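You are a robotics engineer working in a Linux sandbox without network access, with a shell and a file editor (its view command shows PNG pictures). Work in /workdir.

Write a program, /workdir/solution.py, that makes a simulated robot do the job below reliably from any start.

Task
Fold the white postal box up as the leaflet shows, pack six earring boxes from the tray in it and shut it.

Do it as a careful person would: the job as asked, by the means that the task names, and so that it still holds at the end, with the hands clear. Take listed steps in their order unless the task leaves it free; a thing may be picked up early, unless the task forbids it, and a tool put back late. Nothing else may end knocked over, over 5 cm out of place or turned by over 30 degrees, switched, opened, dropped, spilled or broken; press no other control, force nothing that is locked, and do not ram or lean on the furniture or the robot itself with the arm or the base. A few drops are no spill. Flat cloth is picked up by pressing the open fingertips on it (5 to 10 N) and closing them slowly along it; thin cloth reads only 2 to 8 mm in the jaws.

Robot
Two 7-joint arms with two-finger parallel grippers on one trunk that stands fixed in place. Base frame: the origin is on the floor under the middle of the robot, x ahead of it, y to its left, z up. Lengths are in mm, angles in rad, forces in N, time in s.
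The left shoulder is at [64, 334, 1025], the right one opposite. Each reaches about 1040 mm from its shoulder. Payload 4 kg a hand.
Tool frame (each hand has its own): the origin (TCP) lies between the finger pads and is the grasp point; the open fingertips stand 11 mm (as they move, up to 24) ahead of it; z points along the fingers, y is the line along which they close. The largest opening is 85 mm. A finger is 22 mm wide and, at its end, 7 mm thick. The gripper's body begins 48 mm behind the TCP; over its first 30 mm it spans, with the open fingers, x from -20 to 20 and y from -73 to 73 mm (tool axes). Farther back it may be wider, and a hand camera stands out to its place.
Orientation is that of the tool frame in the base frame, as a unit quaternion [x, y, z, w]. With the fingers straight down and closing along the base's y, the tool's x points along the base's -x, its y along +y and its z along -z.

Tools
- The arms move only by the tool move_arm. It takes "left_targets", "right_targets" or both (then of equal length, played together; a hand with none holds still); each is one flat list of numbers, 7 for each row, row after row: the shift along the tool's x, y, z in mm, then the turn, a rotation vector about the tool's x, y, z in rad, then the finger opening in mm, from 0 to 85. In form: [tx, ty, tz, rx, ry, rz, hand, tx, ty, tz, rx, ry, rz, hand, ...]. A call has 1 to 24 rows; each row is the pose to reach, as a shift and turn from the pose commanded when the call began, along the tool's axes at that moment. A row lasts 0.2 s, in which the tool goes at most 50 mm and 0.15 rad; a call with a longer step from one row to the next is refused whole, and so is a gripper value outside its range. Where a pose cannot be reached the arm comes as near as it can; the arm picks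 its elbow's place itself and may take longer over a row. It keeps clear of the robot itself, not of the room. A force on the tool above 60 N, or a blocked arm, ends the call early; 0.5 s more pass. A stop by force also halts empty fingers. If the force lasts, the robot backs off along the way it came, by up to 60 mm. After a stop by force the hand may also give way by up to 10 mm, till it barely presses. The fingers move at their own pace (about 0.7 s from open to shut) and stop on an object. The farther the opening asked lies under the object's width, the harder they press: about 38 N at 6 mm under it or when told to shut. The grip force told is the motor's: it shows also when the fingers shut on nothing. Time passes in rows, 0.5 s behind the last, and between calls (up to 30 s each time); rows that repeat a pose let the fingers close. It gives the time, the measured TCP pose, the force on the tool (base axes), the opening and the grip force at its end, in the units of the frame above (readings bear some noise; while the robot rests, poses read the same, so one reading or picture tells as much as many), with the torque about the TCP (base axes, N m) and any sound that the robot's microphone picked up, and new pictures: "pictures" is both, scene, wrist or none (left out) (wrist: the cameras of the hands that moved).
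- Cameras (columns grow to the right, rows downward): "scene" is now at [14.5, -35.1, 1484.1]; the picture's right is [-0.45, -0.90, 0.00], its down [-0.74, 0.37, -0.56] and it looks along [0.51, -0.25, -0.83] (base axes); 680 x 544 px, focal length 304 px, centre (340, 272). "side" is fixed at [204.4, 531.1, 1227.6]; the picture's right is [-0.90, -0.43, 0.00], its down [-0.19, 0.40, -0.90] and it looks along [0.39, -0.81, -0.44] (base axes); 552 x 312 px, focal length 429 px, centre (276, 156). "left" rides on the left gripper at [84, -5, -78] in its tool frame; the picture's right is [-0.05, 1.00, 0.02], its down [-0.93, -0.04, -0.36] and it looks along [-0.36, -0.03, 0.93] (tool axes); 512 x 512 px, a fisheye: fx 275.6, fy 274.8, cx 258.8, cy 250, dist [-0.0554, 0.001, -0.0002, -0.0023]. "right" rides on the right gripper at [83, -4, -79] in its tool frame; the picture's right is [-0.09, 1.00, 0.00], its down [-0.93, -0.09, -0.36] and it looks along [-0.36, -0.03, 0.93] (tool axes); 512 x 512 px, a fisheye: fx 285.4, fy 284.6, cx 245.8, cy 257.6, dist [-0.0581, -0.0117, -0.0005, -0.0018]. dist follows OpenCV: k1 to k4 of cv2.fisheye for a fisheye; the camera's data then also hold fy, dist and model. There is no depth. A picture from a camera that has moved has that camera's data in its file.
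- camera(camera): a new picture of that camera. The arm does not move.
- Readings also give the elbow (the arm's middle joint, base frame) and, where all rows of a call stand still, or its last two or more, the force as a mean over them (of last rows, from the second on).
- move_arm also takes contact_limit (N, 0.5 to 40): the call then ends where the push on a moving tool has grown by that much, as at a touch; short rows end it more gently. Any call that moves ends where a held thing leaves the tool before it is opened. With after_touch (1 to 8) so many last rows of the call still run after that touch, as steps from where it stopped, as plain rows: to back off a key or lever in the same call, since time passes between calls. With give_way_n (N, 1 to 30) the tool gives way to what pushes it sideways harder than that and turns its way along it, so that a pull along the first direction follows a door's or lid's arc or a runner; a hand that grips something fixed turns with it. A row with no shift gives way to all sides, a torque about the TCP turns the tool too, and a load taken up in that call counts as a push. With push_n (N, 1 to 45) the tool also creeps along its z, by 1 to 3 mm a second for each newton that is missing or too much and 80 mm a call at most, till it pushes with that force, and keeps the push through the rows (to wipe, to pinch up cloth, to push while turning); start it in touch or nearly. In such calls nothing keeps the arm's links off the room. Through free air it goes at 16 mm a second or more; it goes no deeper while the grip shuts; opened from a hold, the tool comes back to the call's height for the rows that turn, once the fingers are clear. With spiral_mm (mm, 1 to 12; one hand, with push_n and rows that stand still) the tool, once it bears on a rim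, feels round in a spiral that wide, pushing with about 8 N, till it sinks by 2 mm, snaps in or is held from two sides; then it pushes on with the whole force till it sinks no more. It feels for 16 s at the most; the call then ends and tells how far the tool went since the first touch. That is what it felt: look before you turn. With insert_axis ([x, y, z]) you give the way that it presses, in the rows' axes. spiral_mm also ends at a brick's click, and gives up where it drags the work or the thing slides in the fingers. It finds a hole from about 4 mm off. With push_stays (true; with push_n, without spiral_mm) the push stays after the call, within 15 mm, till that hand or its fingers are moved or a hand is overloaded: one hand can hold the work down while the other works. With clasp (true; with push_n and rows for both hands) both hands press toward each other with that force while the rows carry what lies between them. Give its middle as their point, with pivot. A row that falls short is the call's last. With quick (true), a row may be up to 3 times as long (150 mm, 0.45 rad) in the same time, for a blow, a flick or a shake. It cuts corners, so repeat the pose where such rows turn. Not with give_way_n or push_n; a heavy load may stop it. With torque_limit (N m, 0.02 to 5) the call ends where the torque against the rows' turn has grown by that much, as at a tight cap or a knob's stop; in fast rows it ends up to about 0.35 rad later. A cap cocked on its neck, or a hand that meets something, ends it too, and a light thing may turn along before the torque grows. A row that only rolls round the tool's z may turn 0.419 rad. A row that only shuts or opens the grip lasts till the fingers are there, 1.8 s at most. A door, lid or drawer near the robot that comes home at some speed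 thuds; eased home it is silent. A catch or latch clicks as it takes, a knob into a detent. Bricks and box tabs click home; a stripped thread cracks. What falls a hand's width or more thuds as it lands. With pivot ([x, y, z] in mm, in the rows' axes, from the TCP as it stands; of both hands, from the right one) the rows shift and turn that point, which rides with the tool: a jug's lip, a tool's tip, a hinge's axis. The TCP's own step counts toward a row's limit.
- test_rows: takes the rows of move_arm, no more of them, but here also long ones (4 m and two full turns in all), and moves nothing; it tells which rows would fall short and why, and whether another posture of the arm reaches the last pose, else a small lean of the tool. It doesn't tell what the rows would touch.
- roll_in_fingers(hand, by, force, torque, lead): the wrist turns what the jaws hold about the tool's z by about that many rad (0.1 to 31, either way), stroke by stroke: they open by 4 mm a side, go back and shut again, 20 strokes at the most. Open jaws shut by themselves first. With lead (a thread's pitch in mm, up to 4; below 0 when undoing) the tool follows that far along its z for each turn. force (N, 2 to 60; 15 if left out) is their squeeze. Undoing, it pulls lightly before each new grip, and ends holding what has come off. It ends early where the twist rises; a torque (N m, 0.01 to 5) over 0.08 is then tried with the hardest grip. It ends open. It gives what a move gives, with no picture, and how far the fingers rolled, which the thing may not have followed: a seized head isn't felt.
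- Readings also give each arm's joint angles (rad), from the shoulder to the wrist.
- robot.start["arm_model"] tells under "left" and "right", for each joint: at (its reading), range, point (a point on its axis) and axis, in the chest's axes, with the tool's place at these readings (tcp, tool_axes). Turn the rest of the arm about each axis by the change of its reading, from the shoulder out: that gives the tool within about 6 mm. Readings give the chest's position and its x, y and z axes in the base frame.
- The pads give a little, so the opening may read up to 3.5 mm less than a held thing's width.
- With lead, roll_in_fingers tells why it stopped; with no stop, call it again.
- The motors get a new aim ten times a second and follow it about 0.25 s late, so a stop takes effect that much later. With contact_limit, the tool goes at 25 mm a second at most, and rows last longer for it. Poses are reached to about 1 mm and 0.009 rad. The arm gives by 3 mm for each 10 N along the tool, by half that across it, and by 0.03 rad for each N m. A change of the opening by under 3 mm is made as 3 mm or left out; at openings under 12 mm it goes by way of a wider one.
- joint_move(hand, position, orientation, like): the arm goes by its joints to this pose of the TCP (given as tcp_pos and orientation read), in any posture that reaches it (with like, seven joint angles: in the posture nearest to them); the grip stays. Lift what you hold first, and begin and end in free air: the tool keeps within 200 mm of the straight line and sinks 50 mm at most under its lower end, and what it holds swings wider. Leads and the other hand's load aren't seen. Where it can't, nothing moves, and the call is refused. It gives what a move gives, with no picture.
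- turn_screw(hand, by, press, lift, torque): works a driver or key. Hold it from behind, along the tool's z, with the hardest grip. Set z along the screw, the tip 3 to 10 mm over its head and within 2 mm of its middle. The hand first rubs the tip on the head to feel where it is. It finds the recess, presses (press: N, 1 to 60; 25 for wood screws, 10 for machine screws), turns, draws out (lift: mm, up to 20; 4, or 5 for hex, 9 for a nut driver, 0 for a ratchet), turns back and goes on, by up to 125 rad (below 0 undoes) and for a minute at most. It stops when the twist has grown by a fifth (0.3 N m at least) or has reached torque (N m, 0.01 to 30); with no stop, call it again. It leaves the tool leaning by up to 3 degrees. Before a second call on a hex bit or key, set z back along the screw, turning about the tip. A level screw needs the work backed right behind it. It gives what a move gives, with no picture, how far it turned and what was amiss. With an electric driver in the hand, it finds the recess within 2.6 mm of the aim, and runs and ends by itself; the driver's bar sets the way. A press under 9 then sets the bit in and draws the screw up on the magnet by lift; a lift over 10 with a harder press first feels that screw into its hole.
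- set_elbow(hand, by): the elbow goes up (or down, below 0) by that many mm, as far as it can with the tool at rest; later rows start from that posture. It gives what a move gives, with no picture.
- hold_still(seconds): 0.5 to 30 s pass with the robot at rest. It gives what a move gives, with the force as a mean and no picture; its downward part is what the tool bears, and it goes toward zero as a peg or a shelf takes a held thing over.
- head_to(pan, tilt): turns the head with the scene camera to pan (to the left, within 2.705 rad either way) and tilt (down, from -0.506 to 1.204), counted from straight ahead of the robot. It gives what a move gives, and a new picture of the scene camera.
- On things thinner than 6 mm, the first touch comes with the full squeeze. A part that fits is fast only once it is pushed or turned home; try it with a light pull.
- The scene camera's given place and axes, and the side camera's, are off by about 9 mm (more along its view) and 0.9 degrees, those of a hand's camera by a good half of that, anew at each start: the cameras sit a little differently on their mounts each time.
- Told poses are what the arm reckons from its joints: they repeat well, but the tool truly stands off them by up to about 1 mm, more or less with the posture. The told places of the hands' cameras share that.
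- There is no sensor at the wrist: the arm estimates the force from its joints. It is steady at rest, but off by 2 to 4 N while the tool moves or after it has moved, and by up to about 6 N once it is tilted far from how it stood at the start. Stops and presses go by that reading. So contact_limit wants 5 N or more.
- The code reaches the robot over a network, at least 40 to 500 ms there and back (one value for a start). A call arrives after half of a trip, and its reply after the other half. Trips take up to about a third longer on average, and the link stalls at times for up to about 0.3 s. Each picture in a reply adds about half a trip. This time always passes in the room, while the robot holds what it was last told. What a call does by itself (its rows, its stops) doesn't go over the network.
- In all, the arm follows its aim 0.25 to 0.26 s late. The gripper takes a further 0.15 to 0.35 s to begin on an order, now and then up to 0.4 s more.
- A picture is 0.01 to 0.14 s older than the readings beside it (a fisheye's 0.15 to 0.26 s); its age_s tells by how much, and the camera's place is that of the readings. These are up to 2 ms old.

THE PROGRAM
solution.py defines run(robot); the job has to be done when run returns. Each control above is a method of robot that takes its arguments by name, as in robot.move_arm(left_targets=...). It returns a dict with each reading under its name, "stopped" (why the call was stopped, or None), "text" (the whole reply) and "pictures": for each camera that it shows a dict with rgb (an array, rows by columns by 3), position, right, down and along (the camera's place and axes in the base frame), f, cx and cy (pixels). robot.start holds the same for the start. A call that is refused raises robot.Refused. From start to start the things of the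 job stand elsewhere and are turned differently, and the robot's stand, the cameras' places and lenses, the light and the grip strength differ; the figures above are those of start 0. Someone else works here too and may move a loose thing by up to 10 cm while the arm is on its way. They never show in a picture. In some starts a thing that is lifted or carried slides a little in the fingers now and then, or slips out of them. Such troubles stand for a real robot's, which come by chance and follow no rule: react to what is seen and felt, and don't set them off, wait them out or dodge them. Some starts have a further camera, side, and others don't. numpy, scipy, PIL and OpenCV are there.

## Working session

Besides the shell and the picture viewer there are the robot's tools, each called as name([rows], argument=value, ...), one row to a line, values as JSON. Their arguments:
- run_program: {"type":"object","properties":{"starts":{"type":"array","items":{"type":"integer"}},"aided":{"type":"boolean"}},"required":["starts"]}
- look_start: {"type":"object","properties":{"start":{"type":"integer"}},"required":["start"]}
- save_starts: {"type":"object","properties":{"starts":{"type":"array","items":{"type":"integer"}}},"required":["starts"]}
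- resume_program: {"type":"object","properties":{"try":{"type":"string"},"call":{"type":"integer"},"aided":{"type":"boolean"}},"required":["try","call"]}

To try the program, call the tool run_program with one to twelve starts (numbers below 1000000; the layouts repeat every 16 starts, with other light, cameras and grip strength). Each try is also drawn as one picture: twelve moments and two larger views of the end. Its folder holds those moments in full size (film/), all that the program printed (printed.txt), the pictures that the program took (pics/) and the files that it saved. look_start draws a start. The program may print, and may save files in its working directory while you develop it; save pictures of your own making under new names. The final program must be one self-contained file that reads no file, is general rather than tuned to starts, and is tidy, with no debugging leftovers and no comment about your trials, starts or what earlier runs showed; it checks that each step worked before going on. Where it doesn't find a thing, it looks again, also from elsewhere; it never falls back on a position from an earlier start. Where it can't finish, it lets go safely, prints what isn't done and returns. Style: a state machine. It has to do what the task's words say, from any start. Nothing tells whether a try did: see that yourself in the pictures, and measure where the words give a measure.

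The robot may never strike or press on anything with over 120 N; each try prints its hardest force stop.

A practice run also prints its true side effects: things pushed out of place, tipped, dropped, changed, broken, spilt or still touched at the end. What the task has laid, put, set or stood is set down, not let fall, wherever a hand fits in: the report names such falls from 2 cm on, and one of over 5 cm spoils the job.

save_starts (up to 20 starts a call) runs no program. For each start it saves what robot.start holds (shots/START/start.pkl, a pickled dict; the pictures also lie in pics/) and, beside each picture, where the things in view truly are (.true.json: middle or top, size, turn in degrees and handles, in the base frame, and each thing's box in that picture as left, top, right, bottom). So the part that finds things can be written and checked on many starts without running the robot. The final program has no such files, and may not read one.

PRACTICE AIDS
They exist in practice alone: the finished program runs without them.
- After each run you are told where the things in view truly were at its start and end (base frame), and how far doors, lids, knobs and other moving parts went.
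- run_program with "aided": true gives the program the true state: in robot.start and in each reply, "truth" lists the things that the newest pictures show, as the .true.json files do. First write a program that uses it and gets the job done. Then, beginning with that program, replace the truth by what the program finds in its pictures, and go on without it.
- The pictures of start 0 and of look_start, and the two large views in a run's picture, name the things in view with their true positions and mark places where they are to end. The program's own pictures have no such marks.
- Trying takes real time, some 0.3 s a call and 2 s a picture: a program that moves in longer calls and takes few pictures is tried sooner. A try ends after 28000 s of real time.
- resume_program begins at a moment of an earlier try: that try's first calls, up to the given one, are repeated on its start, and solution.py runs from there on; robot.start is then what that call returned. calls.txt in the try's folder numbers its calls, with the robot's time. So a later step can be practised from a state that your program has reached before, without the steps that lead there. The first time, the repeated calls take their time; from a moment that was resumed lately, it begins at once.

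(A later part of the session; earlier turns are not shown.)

View /tmp/m.png

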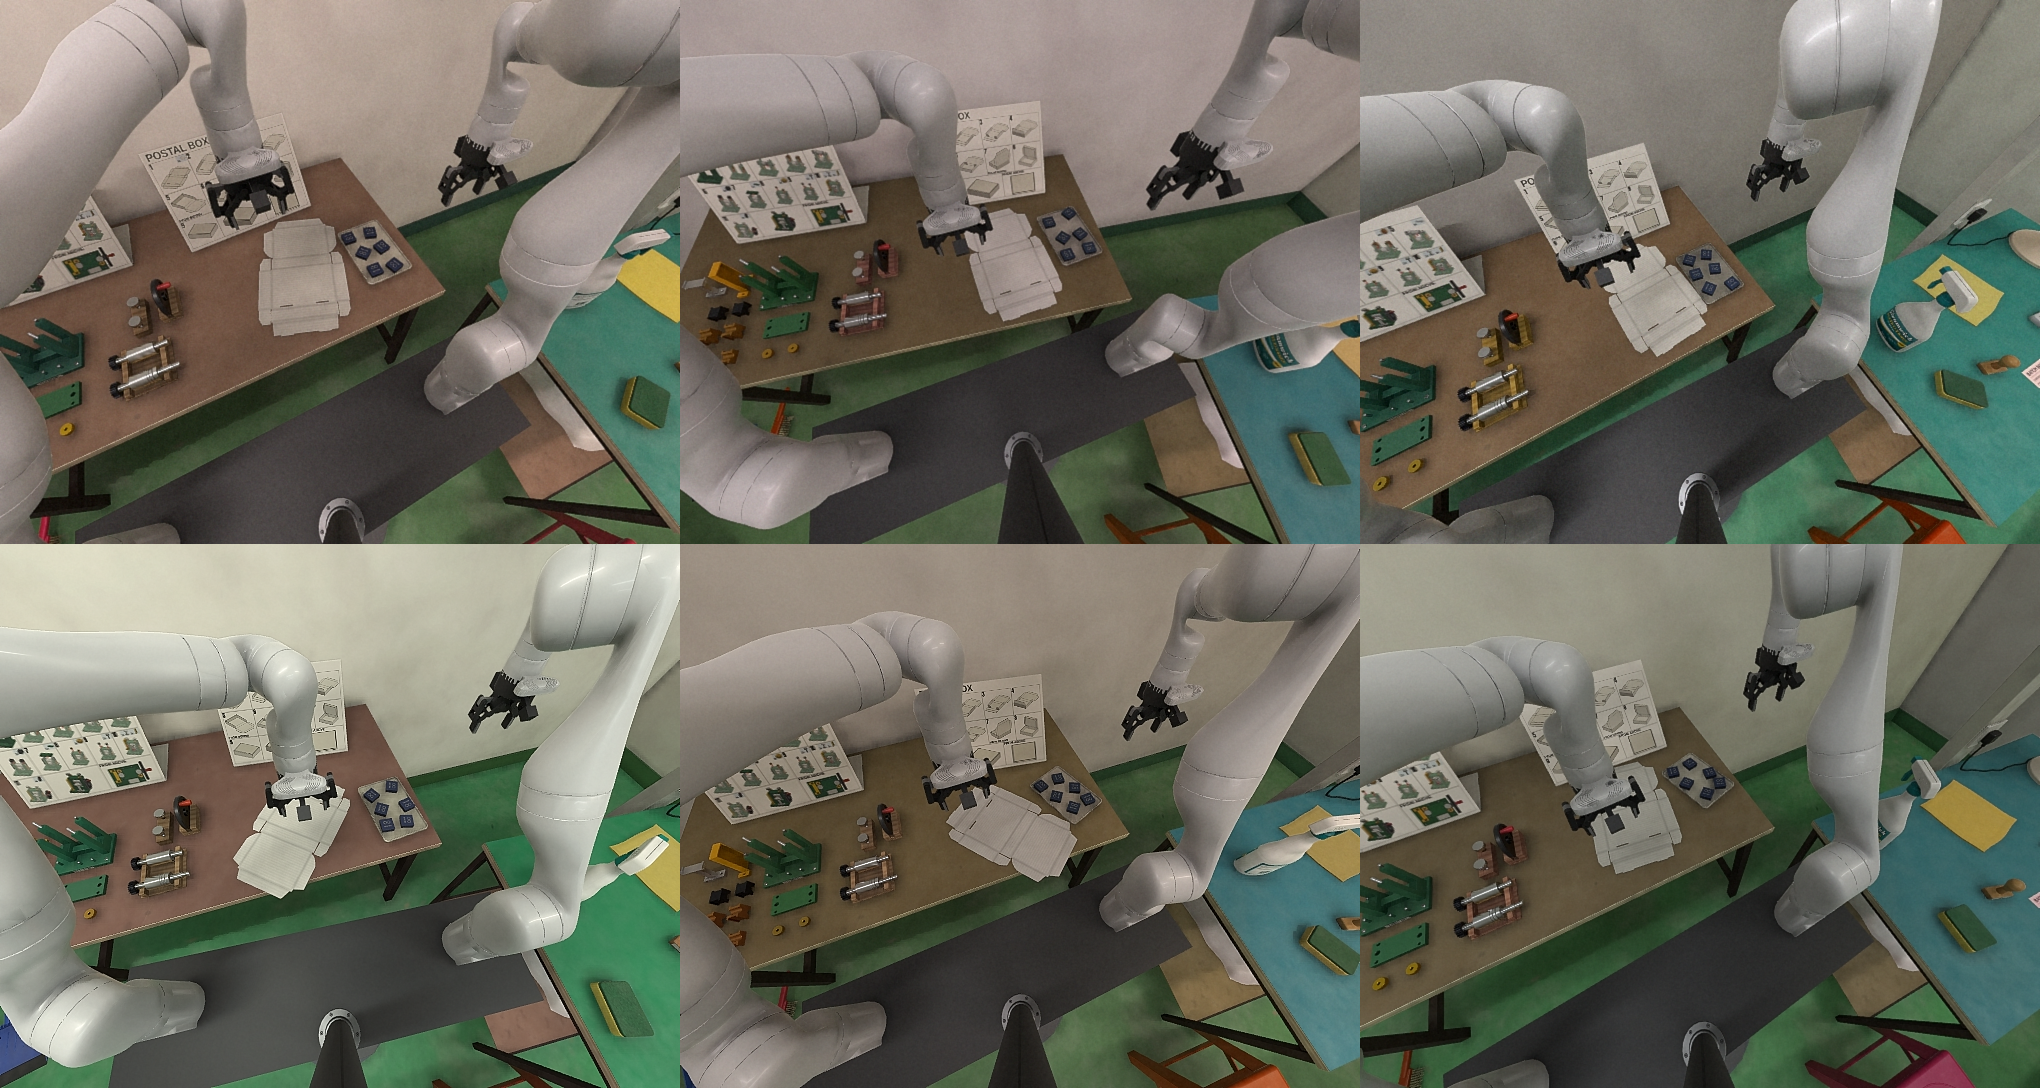

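View /tmp/leaf.png

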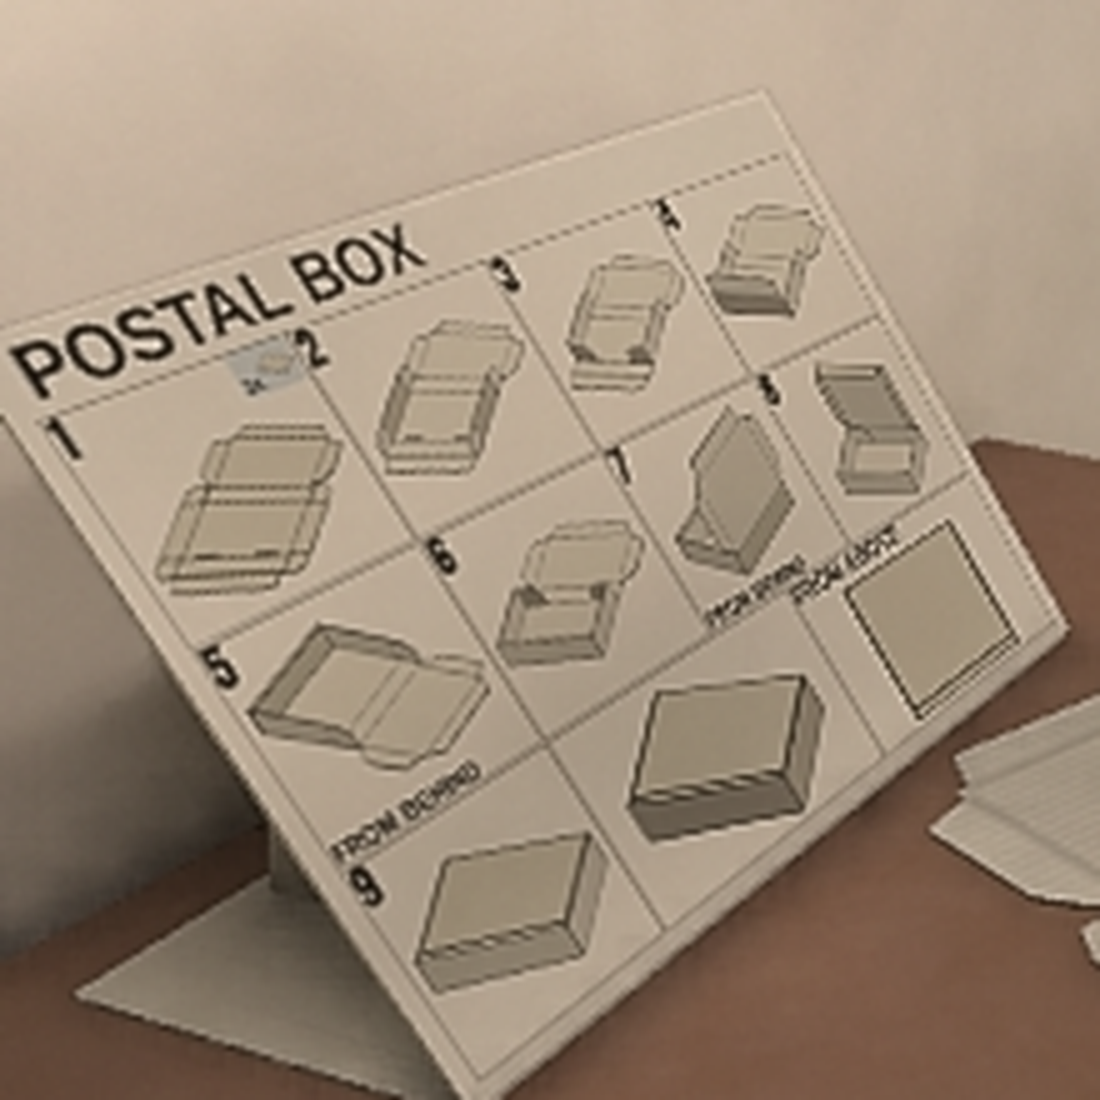

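View /tmp/m.png

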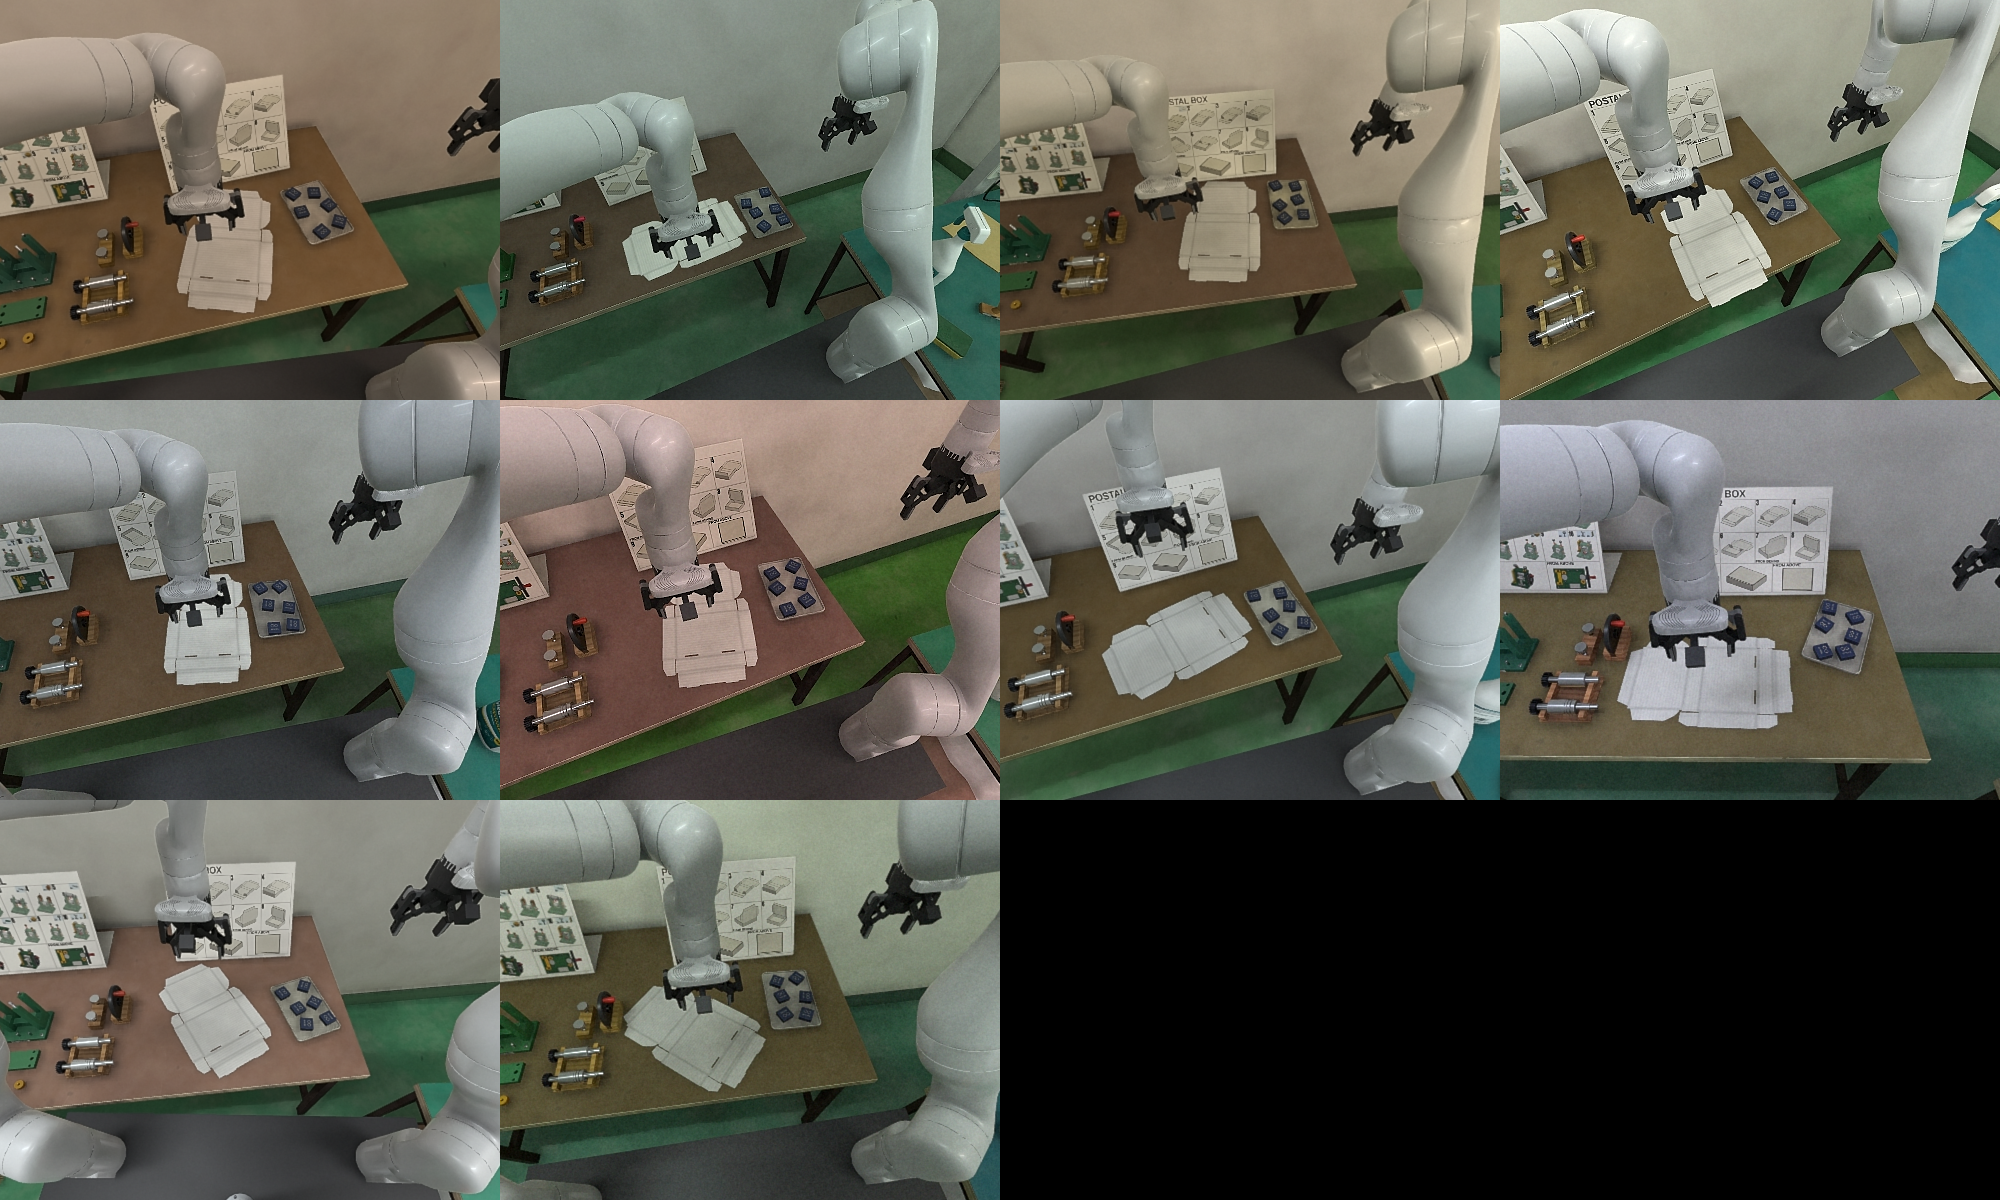

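```bash
mkdir -p /workdir/dev; cd /workdir/dev
cat > lib0.py <<'EOF'
import math
import numpy as np
import cv2
from scipy.spatial.transform import Rotation as Rot

def unit(v):
    v = np.asarray(v, float)
    return v / np.linalg.norm(v)

def rot(axis, deg):
    return Rot.from_rotvec(unit(axis) * math.radians(deg)).as_matrix()

X, Y, Z = np.eye(3)
DOWN = np.array([[-1., 0, 0], [0, 1, 0], [0, 0, -1]])

class Arms:
    def __init__(s, robot):
        s.r = robot
        s.last = robot.start
        s.p, s.R, s.g = {}, {}, {}
        for h in ('left', 'right'):
            s.sync(h)
            s.g[h] = min(85., s.last[h + '_finger_gap'])
        s.n = 0
    def meas(s, h):
        return np.array(s.last[h + '_tcp_pos'], float), Rot.from_quat(s.last[h + '_orientation']).as_matrix()
    def force(s, h):
        return np.array(s.last[h + '_ft_force'], float)
    def sync(s, h):
        s.p[h], s.R[h] = s.meas(h)
    def rows(s, left=None, right=None, **kw):
        a = {}
        for h, path in (('left', left), ('right', right)):
            if path is None: continue
            flat = []
            for p, R, g in path:
                flat += list(s.R[h].T @ (p - s.p[h])) + list(Rot.from_matrix(s.R[h].T @ R).as_rotvec()) + [g]
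            a[h + '_targets'] = [float(v) for v in flat]
        kw.setdefault('pictures', 'none')
        s.last = s.r.move_arm(**a, **kw)
        s.n += 1
        for h, path in (('left', left), ('right', right)):
            if path is None: continue
            s.p[h], s.R[h], s.g[h] = np.array(path[-1][0], float), path[-1][1], path[-1][2]
            if s.last['stopped'] or 'push_n' in kw or np.linalg.norm(s.meas(h)[0] - s.p[h]) > 15:
                s.sync(h)
        return s.last
    def go(s, left=None, right=None, step=45., turn=0.14, **kw):
        """left/right: list of waypoints (p,R,g); None entries keep"""
        ways = {h: w for h, w in (('left', left), ('right', right)) if w is not None}
        for h in ways:
            if isinstance(ways[h], tuple): ways[h] = [ways[h]]
        cur = {h: (s.p[h], s.R[h], s.g[h]) for h in ways}
        paths = {h: [] for h in ways}
        for i in range(max(len(w) for w in ways.values())):
            nxt, n = {}, 1
            for h in ways:
                w = ways[h][min(i, len(ways[h]) - 1)]
                w = tuple(c if v is None else v for v, c in zip(tuple(w) + (None,) * (3 - len(w)), cur[h]))
                nxt[h] = (np.array(w[0], float), w[1], w[2])
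                n = max(n, math.ceil(np.linalg.norm(nxt[h][0] - cur[h][0]) / step), math.ceil(Rot.from_matrix(cur[h][1].T @ w[1]).magnitude() / turn))
            for h in ways:
                rv = Rot.from_matrix(cur[h][1].T @ nxt[h][1]).as_rotvec()
                for k in range(1, n + 1):
                    t = k / n
                    paths[h].append((cur[h][0] + t * (nxt[h][0] - cur[h][0]), cur[h][1] @ Rot.from_rotvec(t * rv).as_matrix(), nxt[h][2]))
            cur = nxt
        n = len(next(iter(paths.values())))
        pics = kw.pop('pictures', 'none')
        for i in range(0, n, 24):
            r = s.rows(**{h: p[i:i + 24] for h, p in paths.items()}, pictures=pics if i + 24 >= n else 'none', **kw)
            if r['stopped']:
                print('stopped:', r['stopped'])
                break
        return s.last
    def show(s, tag=''):
        t = f'[{s.n}] {tag} t={s.last["time"]}'
        for h in ('left', 'right'):
            p, R = s.meas(h)
            t += f' | {h[0]} p={p.round(1)} e={(p - s.p[h]).round(1)} f={s.force(h).round(1)} g={s.last[h + "_finger_gap"]}'
        print(t)
EOF
cat > e1.py <<'EOF'
def run(robot):
    A = Arms(robot)
    for t in robot.start.get('truth', []): print(t)
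    print([m for m in dir(robot) if not m.startswith('_')])
    # leaflet close-ups
    for p, tilt in (((560, 0, 1000), 40), ((640, 60, 960), 40), ((640, -100, 960), 40), ((620, 40, 880), 45), ((620, -100, 880), 45)):
        r = A.go(left=(p, rot(Y, -tilt) @ DOWN, 85), pictures='wrist')
        A.show()
    print(r['text'])
    print(r.keys())
    for p in ((420, -138, 900), (560, -138, 900), (400, -138, 820), (500, -138, 820), (620, -138, 820), (700, -138, 820), (400, -50, 820), (560, -50, 820), (660, -50, 820)):
        r = A.go(left=(p, DOWN, 85), pictures='wrist')
        A.show()
    for t in r.get('truth', []): print(t)
    r = A.go(left=((450, 150, 1000), DOWN, 0), pictures='both')
    r = A.go(left=((450, 150, 1000), DOWN, 0), pictures='both')
    for t in r.get('truth', []): print(t)
EOF
cat lib0.py e1.py > ../solution.py
```

```text
(no output)
```

run_program(starts=[1], aided=true)

```text
start 1: the program ran to its end; ended at 29 s after 16 calls; force stops 0; side effects: none; picture: runs/002_start1/film.png
truly, at the start (base frame, mm): white postal box middle [412.0, -138.0, 739.0], turned -90.0 degrees; earring box middle [409.0, -324.0, 749.0], turned -1.0 degrees; white postal box inside top [414.0, -138.0, 740.0], turned -90.0 degrees; earring box middle [477.0, -338.0, 749.0], turned 33.0 degrees; earring box middle [410.0, -404.0, 749.0], turned 84.0 degrees; earring box middle [473.0, -401.0, 749.0], turned -71.0 degrees; earring box middle [570.0, -402.0, 749.0], turned -66.0 degrees; earring box middle [556.0, -318.0, 749.0], turned 87.0 degrees; white postal box left side middle [412.0, -28.0, 739.0], turned to 0.0 degrees (shut 90.0, open 0.0); white postal box left front ear middle [323.0, -29.0, 739.0], turned to 0.0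 degrees (shut 90.0, open 0.0); white postal box left back ear middle [499.0, -28.0, 739.0], turned to 0.0 degrees (shut 90.0, open 0.0); white postal box front wall middle [325.0, -139.0, 739.0], turned to -0.0 degrees (shut 90.0, open 0.0); white postal box wall top middle [303.0, -139.0, 739.0], turned to -0.0 degrees (shut 90.0, open 0.0); white postal box inner wall middle [281.0, -139.0, 739.0], turned to 0.0 degrees (shut 90.0, open 0.0); white postal box back wall middle [500.0, -138.0, 739.0], turned to -0.0 degrees (shut 90.0, open 0.0); white postal box left lid wing middle [585.0, -37.0, 739.0], turned to 0.0 degrees (shut 90.0, open 0.0)
truly, at the end (base frame, mm): white postal box middle [412.0, -138.0, 739.0], turned -90.0 degrees; earring box middle [409.0, -324.0, 749.0], turned -1.0 degrees; white postal box inside top [414.0, -138.0, 740.0], turned -90.0 degrees; earring box middle [477.0, -338.0, 749.0], turned 33.0 degrees; earring box middle [410.0, -404.0, 749.0], turned 84.0 degrees; earring box middle [473.0, -401.0, 749.0], turned -71.0 degrees; earring box middle [570.0, -402.0, 749.0], turned -66.0 degrees; earring box middle [556.0, -318.0, 749.0], turned 87.0 degrees; hand wheel middle [568.0, 224.0, 795.0], turned 84.0 degrees; pressure screw middle [540.0, 316.0, 766.0], turned -96.0 degrees; plain roller middle [462.0, 330.0, 765.0], turned -96.0 degrees; grooved roller middle [392.0, 329.0, 765.0], turned -96.0 degrees; pressure screw middle [602.0, 309.0, 766.0], turned -96.0 degrees; white postal box left side middle [412.0, -28.0, 739.0], turned to 0.0 degrees (shut 90.0, open 0.0); white postal box left back ear middle [499.0, -28.0, 739.0], turned to 0.0 degrees (shut 90.0, open 0.0); white postal box left front ear middle [323.0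, -29.0, 739.0], turned to 0.0 degrees (shut 90.0, open 0.0)
truly, parts that move: white postal box left side turns from 90 (shut) to 0 (open) degrees: 0 at the start, 0 to 0 on the way, 0 at the end; white postal box left front ear turns from 90 (shut) to 0 (open) degrees: 0 at the start, 0 to 0 on the way, 0 at the end; white postal box left back ear turns from 90 (shut) to 0 (open) degrees: 0 at the start, 0 to 0 on the way, 0 at the end; white postal box front wall turns from 90 (shut) to 0 (open) degrees: -0 at the start, -0 to -0 on the way, -0 at the end; white postal box wall top turns from 90 (shut) to 0 (open) degrees: -0 at the start, -0 to -0 on the way, -0 at the end; white postal box inner wall turns from 90 (shut) to 0 (open) degrees: 0 at the start, 0 to 0 on the way, 0 at the end; white postal box back wall turns from 90 (shut) to 0 (open) degrees: -0 at the start, -0 to -0 on the way, -0 at the end; white postal box left lid wing turns from 90 (shut) to 0 (open) degrees: 0 at the start, 0 to 0 on the way, 0 at the end
.0, 739.0], 'now': 0.0, 'shut_open': [90.0, 0.0]}
{'name': 'white postal box', 'centre': [412.0, -138.0, 739.0], 'size': [183.0, 138.0, 3.0], 'yaw': -90.0, 'tilt': 0, 'foot_top_z': [737.0, 740.0]}
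{'name': 'earring box', 'centre': [409.0, -324.0, 749.0], 'size': [39.0, 39.0, 16.0], 'yaw': -1.0, 'tilt': 0, 'foot_top_z': [741.0, 757.0]}
{'name': 'white postal box inside', 'top': [414.0, -138.0, 740.0], 'size': [156.0, 101.0], 'yaw': -90.0}
{'name': 'earring box', 'centre': [477.0, -338.0, 749.0], 'size': [39.0, 39.0, 16.0], 'yaw': 33.0, 'tilt': 0, 'foot_top_z': [741.0, 757.0]}
{'name': 'earring box', 'centre': [410.0, -404.0, 749.0], 'size': [39.0, 39.0, 16.0], 'yaw': 84.0, 'tilt': 0, 'foot_top_z': [741.0, 757.0]}
{'name': 'earring box', 'centre': [473.0, -401.0, 749.0], 'size': [39.0, 39.0, 16.0], 'yaw': -71.0, 'tilt': 0, 'foot_top_z': [741.0, 757.0]}
{'name': 'earring box', 'centre': [570.0, -402.0, 749.0], 'size': [39.0, 39.0, 16.0], 'yaw': -66.0, 'tilt': 0, 'foot_top_z': [741.0, 757.0]}
{'name': 'earring box', 'centre': [556.0, -318.0, 749.0], 'size': [39.0, 39.0, 16.0], 'yaw': 87.0, 'tilt': 0, 'foot_top_z': [741.0, 757.0]}
{'name': 'hand wheel', 'centre': [568.0, 224.0, 795.0], 'size': [103.0, 103.0, 48.0], 'yaw': 84.0, 'tilt': 90, 'foot_top_z': [743.0, 846.0]}
{'name': 'pressure screw', 'centre': [540.0, 316.0, 766.0], 'size': [29.0, 29.0, 50.0], 'yaw': -96.0, 'tilt': 0, 'foot_top_z': [741.0, 791.0]}
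{'name': 'plain roller', 'centre': [462.0, 330.0, 765.0], 'size': [34.0, 34.0, 130.0], 'yaw': -96.0, 'tilt': 90, 'foot_top_z': [748.0, 782.0]}
{'name': 'grooved roller', 'centre': [392.0, 329.0, 765.0], 'size': [34.0, 34.0, 148.0], 'yaw': -96.0, 'tilt': 90, 'foot_top_z': [748.0, 782.0]}
{'name': 'pressure screw', 'centre': [602.0, 309.0, 766.0], 'size': [29.0, 29.0, 50.0], 'yaw': -96.0, 'tilt': 0, 'foot_top_z': [741.0, 791.0]}
{'name': 'white postal box left side', 'centre': [412.0, -28.0, 739.0], 'moves': 'turns', 'axis': [1.0, 0.01, 0.0], 'pivot': [412.0, -47.0, 739.0], 'now': 0.0, 'shut_open': [90.0, 0.0]}
{'name': 'white postal box left back ear', 'centre': [499.0, -28.0, 739.0], 'handles': [[514.0, -36.0, 739.0]], 'moves': 'turns', 'axis': [0.01, -1.0, 0.0], 'pivot': [478.0, -27.0, 739.0], 'now': 0.0, 'shut_open': [90.0, 0.0]}
{'name': 'white postal box left front ear', 'centre': [323.0, -29.0, 739.0], 'handles': [[307.0, -37.0, 739.0]], 'moves': 'turns', 'axis': [-0.01, 1.0, 0.0], 'pivot': [346.0, -28.0, 739.0], 'now': 0.0, 'shut_open': [90.0, 0.0]}
```

```bash
cd /workdir/runs/002_start1; ls . pics film; cat calls.txt; grep -v "^{'name" printed.txt
```

```text
.:
calls.txt
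film
film.png
pics
printed.txt
solution.py

film:
00_0s.png
01_7s.png
02_7s.png
03_12s.png
04_18s.png
05_18s.png
06_24s.png
07_24s.png
08_28s.png
09_29s.png
10_29s.png
11_29s.png

pics:
000_left.json
000_left.png
000_right.json
000_right.png
000_scene.json
000_scene.png
000_side.json
000_side.png
001_left.json
001_left.png
002_left.json
002_left.png
003_left.json
003_left.png
004_left.json
004_left.png
006_left.json
006_left.png
007_left.json
007_left.png
008_left.json
008_left.png
010_left.json
010_left.png
011_left.json
011_left.png
012_left.json
012_left.png
014_left.json
014_left.png
015_left.json
015_left.png
016_left.json
016_left.png
018_left.json
018_left.png
019_left.json
019_left.png
019_scene.json
019_scene.png
020_left.json
020_left.png
020_scene.json
020_scene.png
1 1.7 s move_arm
2 3.1 s move_arm
3 4.8 s move_arm
4 6.7 s move_arm
5 8.4 s move_arm
6 10.6 s move_arm
7 12.3 s move_arm
8 14.0 s move_arm
9 15.7 s move_arm
10 17.9 s move_arm
11 19.0 s move_arm
12 21.9 s move_arm
13 23.5 s move_arm
14 25.1 s move_arm
15 27.8 s move_arm
16 29.0 s move_arm
['Refused', 'start']
[1]  t=1.7 | l p=[ 5.5990e+02 -6.0000e-01  1.0004e+03] e=[-0.1 -0.6  0.4] f=[-0.2  0.7 -1.9] g=85.1 | r p=[ 294.4 -456.7 1069. ] e=[ 0.  -0.1  0. ] f=[-0.3  0.7 -0.3] g=85.1
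[2]  t=3.1 | l p=[640.4  59.5 959.8] e=[ 0.4 -0.5 -0.2] f=[ 0.2 -2.  -1. ] g=85.1 | r p=[ 294.4 -456.6 1069.1] e=[0.  0.  0.1] f=[-0.5  0.7 -0.2] g=85.1
[3]  t=4.8 | l p=[ 639.  -100.3  959.9] e=[-1.  -0.3 -0.1] f=[ 0.9 -1.3 -0.9] g=85.1 | r p=[ 294.6 -456.3 1069. ] e=[0.2 0.3 0. ] f=[-0.8  0.8 -0.3] g=85.1
[4]  t=6.7 | l p=[619.6  39.2 880.7] e=[-0.4 -0.8  0.7] f=[ 1.2 -0.9 -0.3] g=85.1 | r p=[ 294.6 -456.5 1069. ] e=[0.2 0.1 0. ] f=[-1.4  0.9 -0.2] g=85.1
[5]  t=8.4 | l p=[ 619.4 -100.   879.5] e=[-0.6  0.  -0.5] f=[ 1.7 -0.4 -0.8] g=85.1 | r p=[ 294.6 -456.4 1069.1] e=[0.2 0.2 0.1] f=[-1.4  0.9  0.2] g=85.1
time: 8.4
left_tcp_pos: [619.4, -100.0, 879.5]
left_orientation: [0.0, 0.925, 0.001, 0.381]
left_ft_force: [1.7, -0.4, -0.8]
left_ft_torque: [0.06, -0.08, 0.38]
left_finger_gap: 85.1
left_grip_force: 0.0
left_joint angles: [0.972, 0.838, 0.131, 1.452, 1.037, 0.586, 1.414]
left_elbow: [241.0, 73.9, 1305.9]
right_tcp_pos: [294.6, -456.4, 1069.1]
right_orientation: [0.001, 1.0, 0.0, 0.0]
right_ft_force: [-1.4, 0.9, 0.2]
right_ft_torque: [-0.01, -0.26, 0.19]
right_finger_gap: 85.1
right_grip_force: 0.1
right_joint angles: [-0.883, -0.094, -0.34, 1.868, -0.031, 1.363, -2.592]
right_elbow: [29.0, -301.0, 1443.1]
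left joints allow a turn about the tool's z of: [1.745, -6.109]
chest position: [-0.0, -0.1, 1024.6]
chest axes: [[1.0, 0.0, 0.0], [0.0, 1.0, 0.0], [0.0, 0.0, 1.0]]
head pan, tilt: [-0.335, 1.054]
dict_keys(['stopped', 'text', 'time', 'left_tcp_pos', 'left_orientation', 'left_ft_force', 'left_ft_torque', 'left_finger_gap', 'left_grip_force', 'left_joint angles', 'left_elbow', 'right_tcp_pos', 'right_orientation', 'right_ft_force', 'right_ft_torque', 'right_finger_gap', 'right_grip_force', 'right_joint angles', 'right_elbow', "left joints allow a turn about the tool's z of", 'chest position', 'chest axes', 'head pan, tilt', 'truth', 'pictures'])
[6]  t=10.6 | l p=[ 419.4 -137.7  900.2] e=[-0.6  0.3  0.2] f=[ 0.8 -0.1 -1.3] g=85.1 | r p=[ 294.6 -456.4 1069.1] e=[0.2 0.2 0.1] f=[-1.7  0.7  0.1] g=85.1
[7]  t=12.3 | l p=[ 560.4 -137.5  900.2] e=[0.4 0.5 0.2] f=[ 1.4 -0.3 -1.7] g=85.1 | r p=[ 294.6 -456.4 1069. ] e=[0.2 0.2 0. ] f=[-1.3  0.7  0.1] g=85.1
[8]  t=14.0 | l p=[ 399.8 -138.1  820.9] e=[-0.2 -0.1  0.9] f=[ 1.7 -0.4 -1.1] g=85.1 | r p=[ 294.7 -456.4 1069. ] e=[0.3 0.2 0. ] f=[-1.3  0.6  0.1] g=85.1
[9]  t=15.7 | l p=[ 500.2 -137.2  819.4] e=[ 0.2  0.8 -0.6] f=[-0.7 -0.9 -1. ] g=85.1 | r p=[ 294.7 -456.4 1069.1] e=[0.3 0.2 0.1] f=[-1.5  0.7  0.4] g=85.1
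[10]  t=17.9 | l p=[ 619.3 -137.4  819.6] e=[-0.7  0.6 -0.4] f=[ 1.9 -0.2 -0.4] g=85.1 | r p=[ 294.6 -456.4 1069. ] e=[0.2 0.2 0. ] f=[-1.2  1.   0.4] g=85.1
[11]  t=19.0 | l p=[ 618.9 -137.5  819.9] e=[0. 0. 0.] f=[ 0.9 -0.4  0.1] g=85.1 | r p=[ 294.6 -456.4 1069. ] e=[0.2 0.2 0. ] f=[-1.3  1.1  0.4] g=85.1
[12]  t=21.9 | l p=[399.8 -49.8 821.1] e=[-0.2  0.2  1.1] f=[ 2.1 -0.6 -1. ] g=85.1 | r p=[ 294.7 -456.4 1069. ] e=[0.3 0.2 0. ] f=[-1.6  0.9  0.1] g=85.1
[13]  t=23.5 | l p=[560.6 -49.9 820.2] e=[0.6 0.1 0.2] f=[-0.2 -0.7 -0.1] g=85.1 | r p=[ 294.6 -456.4 1069. ] e=[0.2 0.2 0. ] f=[-1.6  0.8  0.1] g=85.1
[14]  t=25.1 | l p=[659.4 -49.4 818.7] e=[-0.6  0.6 -1.3] f=[-0.3 -1.4 -0.3] g=85.1 | r p=[ 294.6 -456.3 1069.1] e=[0.2 0.3 0.1] f=[-1.4  0.9  0.2] g=85.1
```

View /workdir/runs/002_start1/film.png

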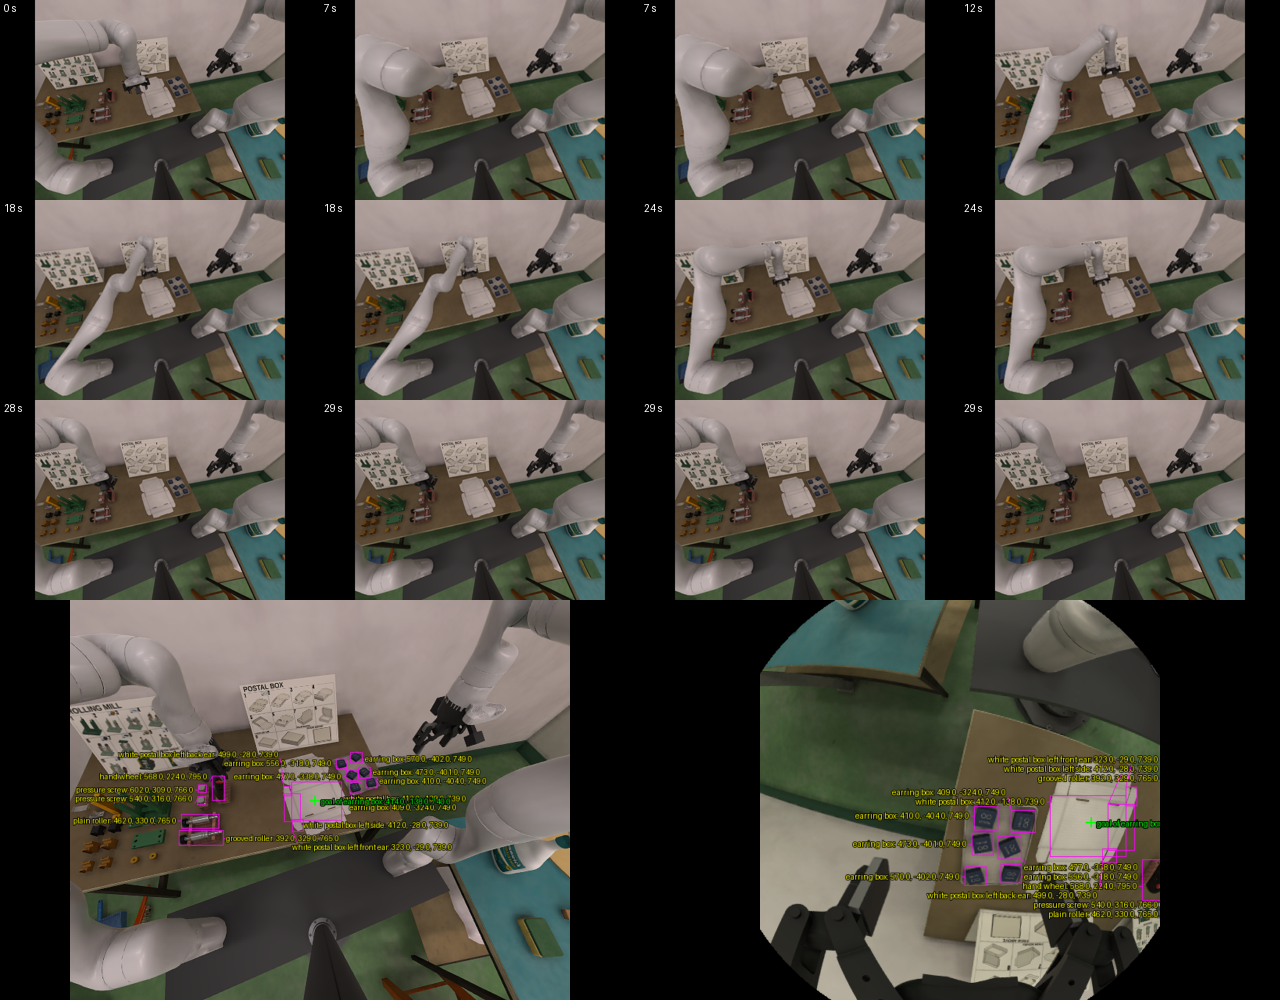

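```bash
cd /workdir/dev; cat > mont.py <<'EOF'
import sys, glob
from PIL import Image, ImageDraw
def mont(files, out='/tmp/m.png', cols=3, scale=1.0, rot=False, crop=None):
    ims=[]
    for f in files:
        im=Image.open(f).convert('RGB')
        if crop: im=im.crop(crop)
        if rot: im=im.rotate(180)
        if scale!=1: im=im.resize((int(im.width*scale),int(im.height*scale)),Image.LANCZOS)
        ImageDraw.Draw(im).text((4,4),f.split('/')[-1],fill=(255,255,0))
        ims.append(im)
    w=max(i.width for i in ims);h=max(i.height for i in ims)
    cols=min(cols,len(ims))
    W=Image.new('RGB',(w*cols,h*((len(ims)+cols-1)//cols)))
    for k,im in enumerate(ims): W.paste(im,((k%cols)*w,(k//cols)*h))
    W.save(out)
if __name__=='__main__':
    import argparse
    a=argparse.ArgumentParser();a.add_argument('f',nargs='+');a.add_argument('-c',type=int,default=3);a.add_argument('-s',type=float,default=1);a.add_argument('-r',action='store_true');a.add_argument('-o',default='/tmp/m.png');a.add_argument('-k',type=int,nargs=4)
    a=a.parse_args();mont(a.f,a.o,a.c,a.s,a.r,a.k)
EOF
P=../runs/002_start1/pics; python3 mont.py -r -c 2 -s 1.9 $P/00{2,3,4,6}_left.png; python3 mont.py -r -c 3 -s 1.3 -o /tmp/m2.png $P/0{07,08,10,11,12,15}_left.png
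```

```text
(no output)
```

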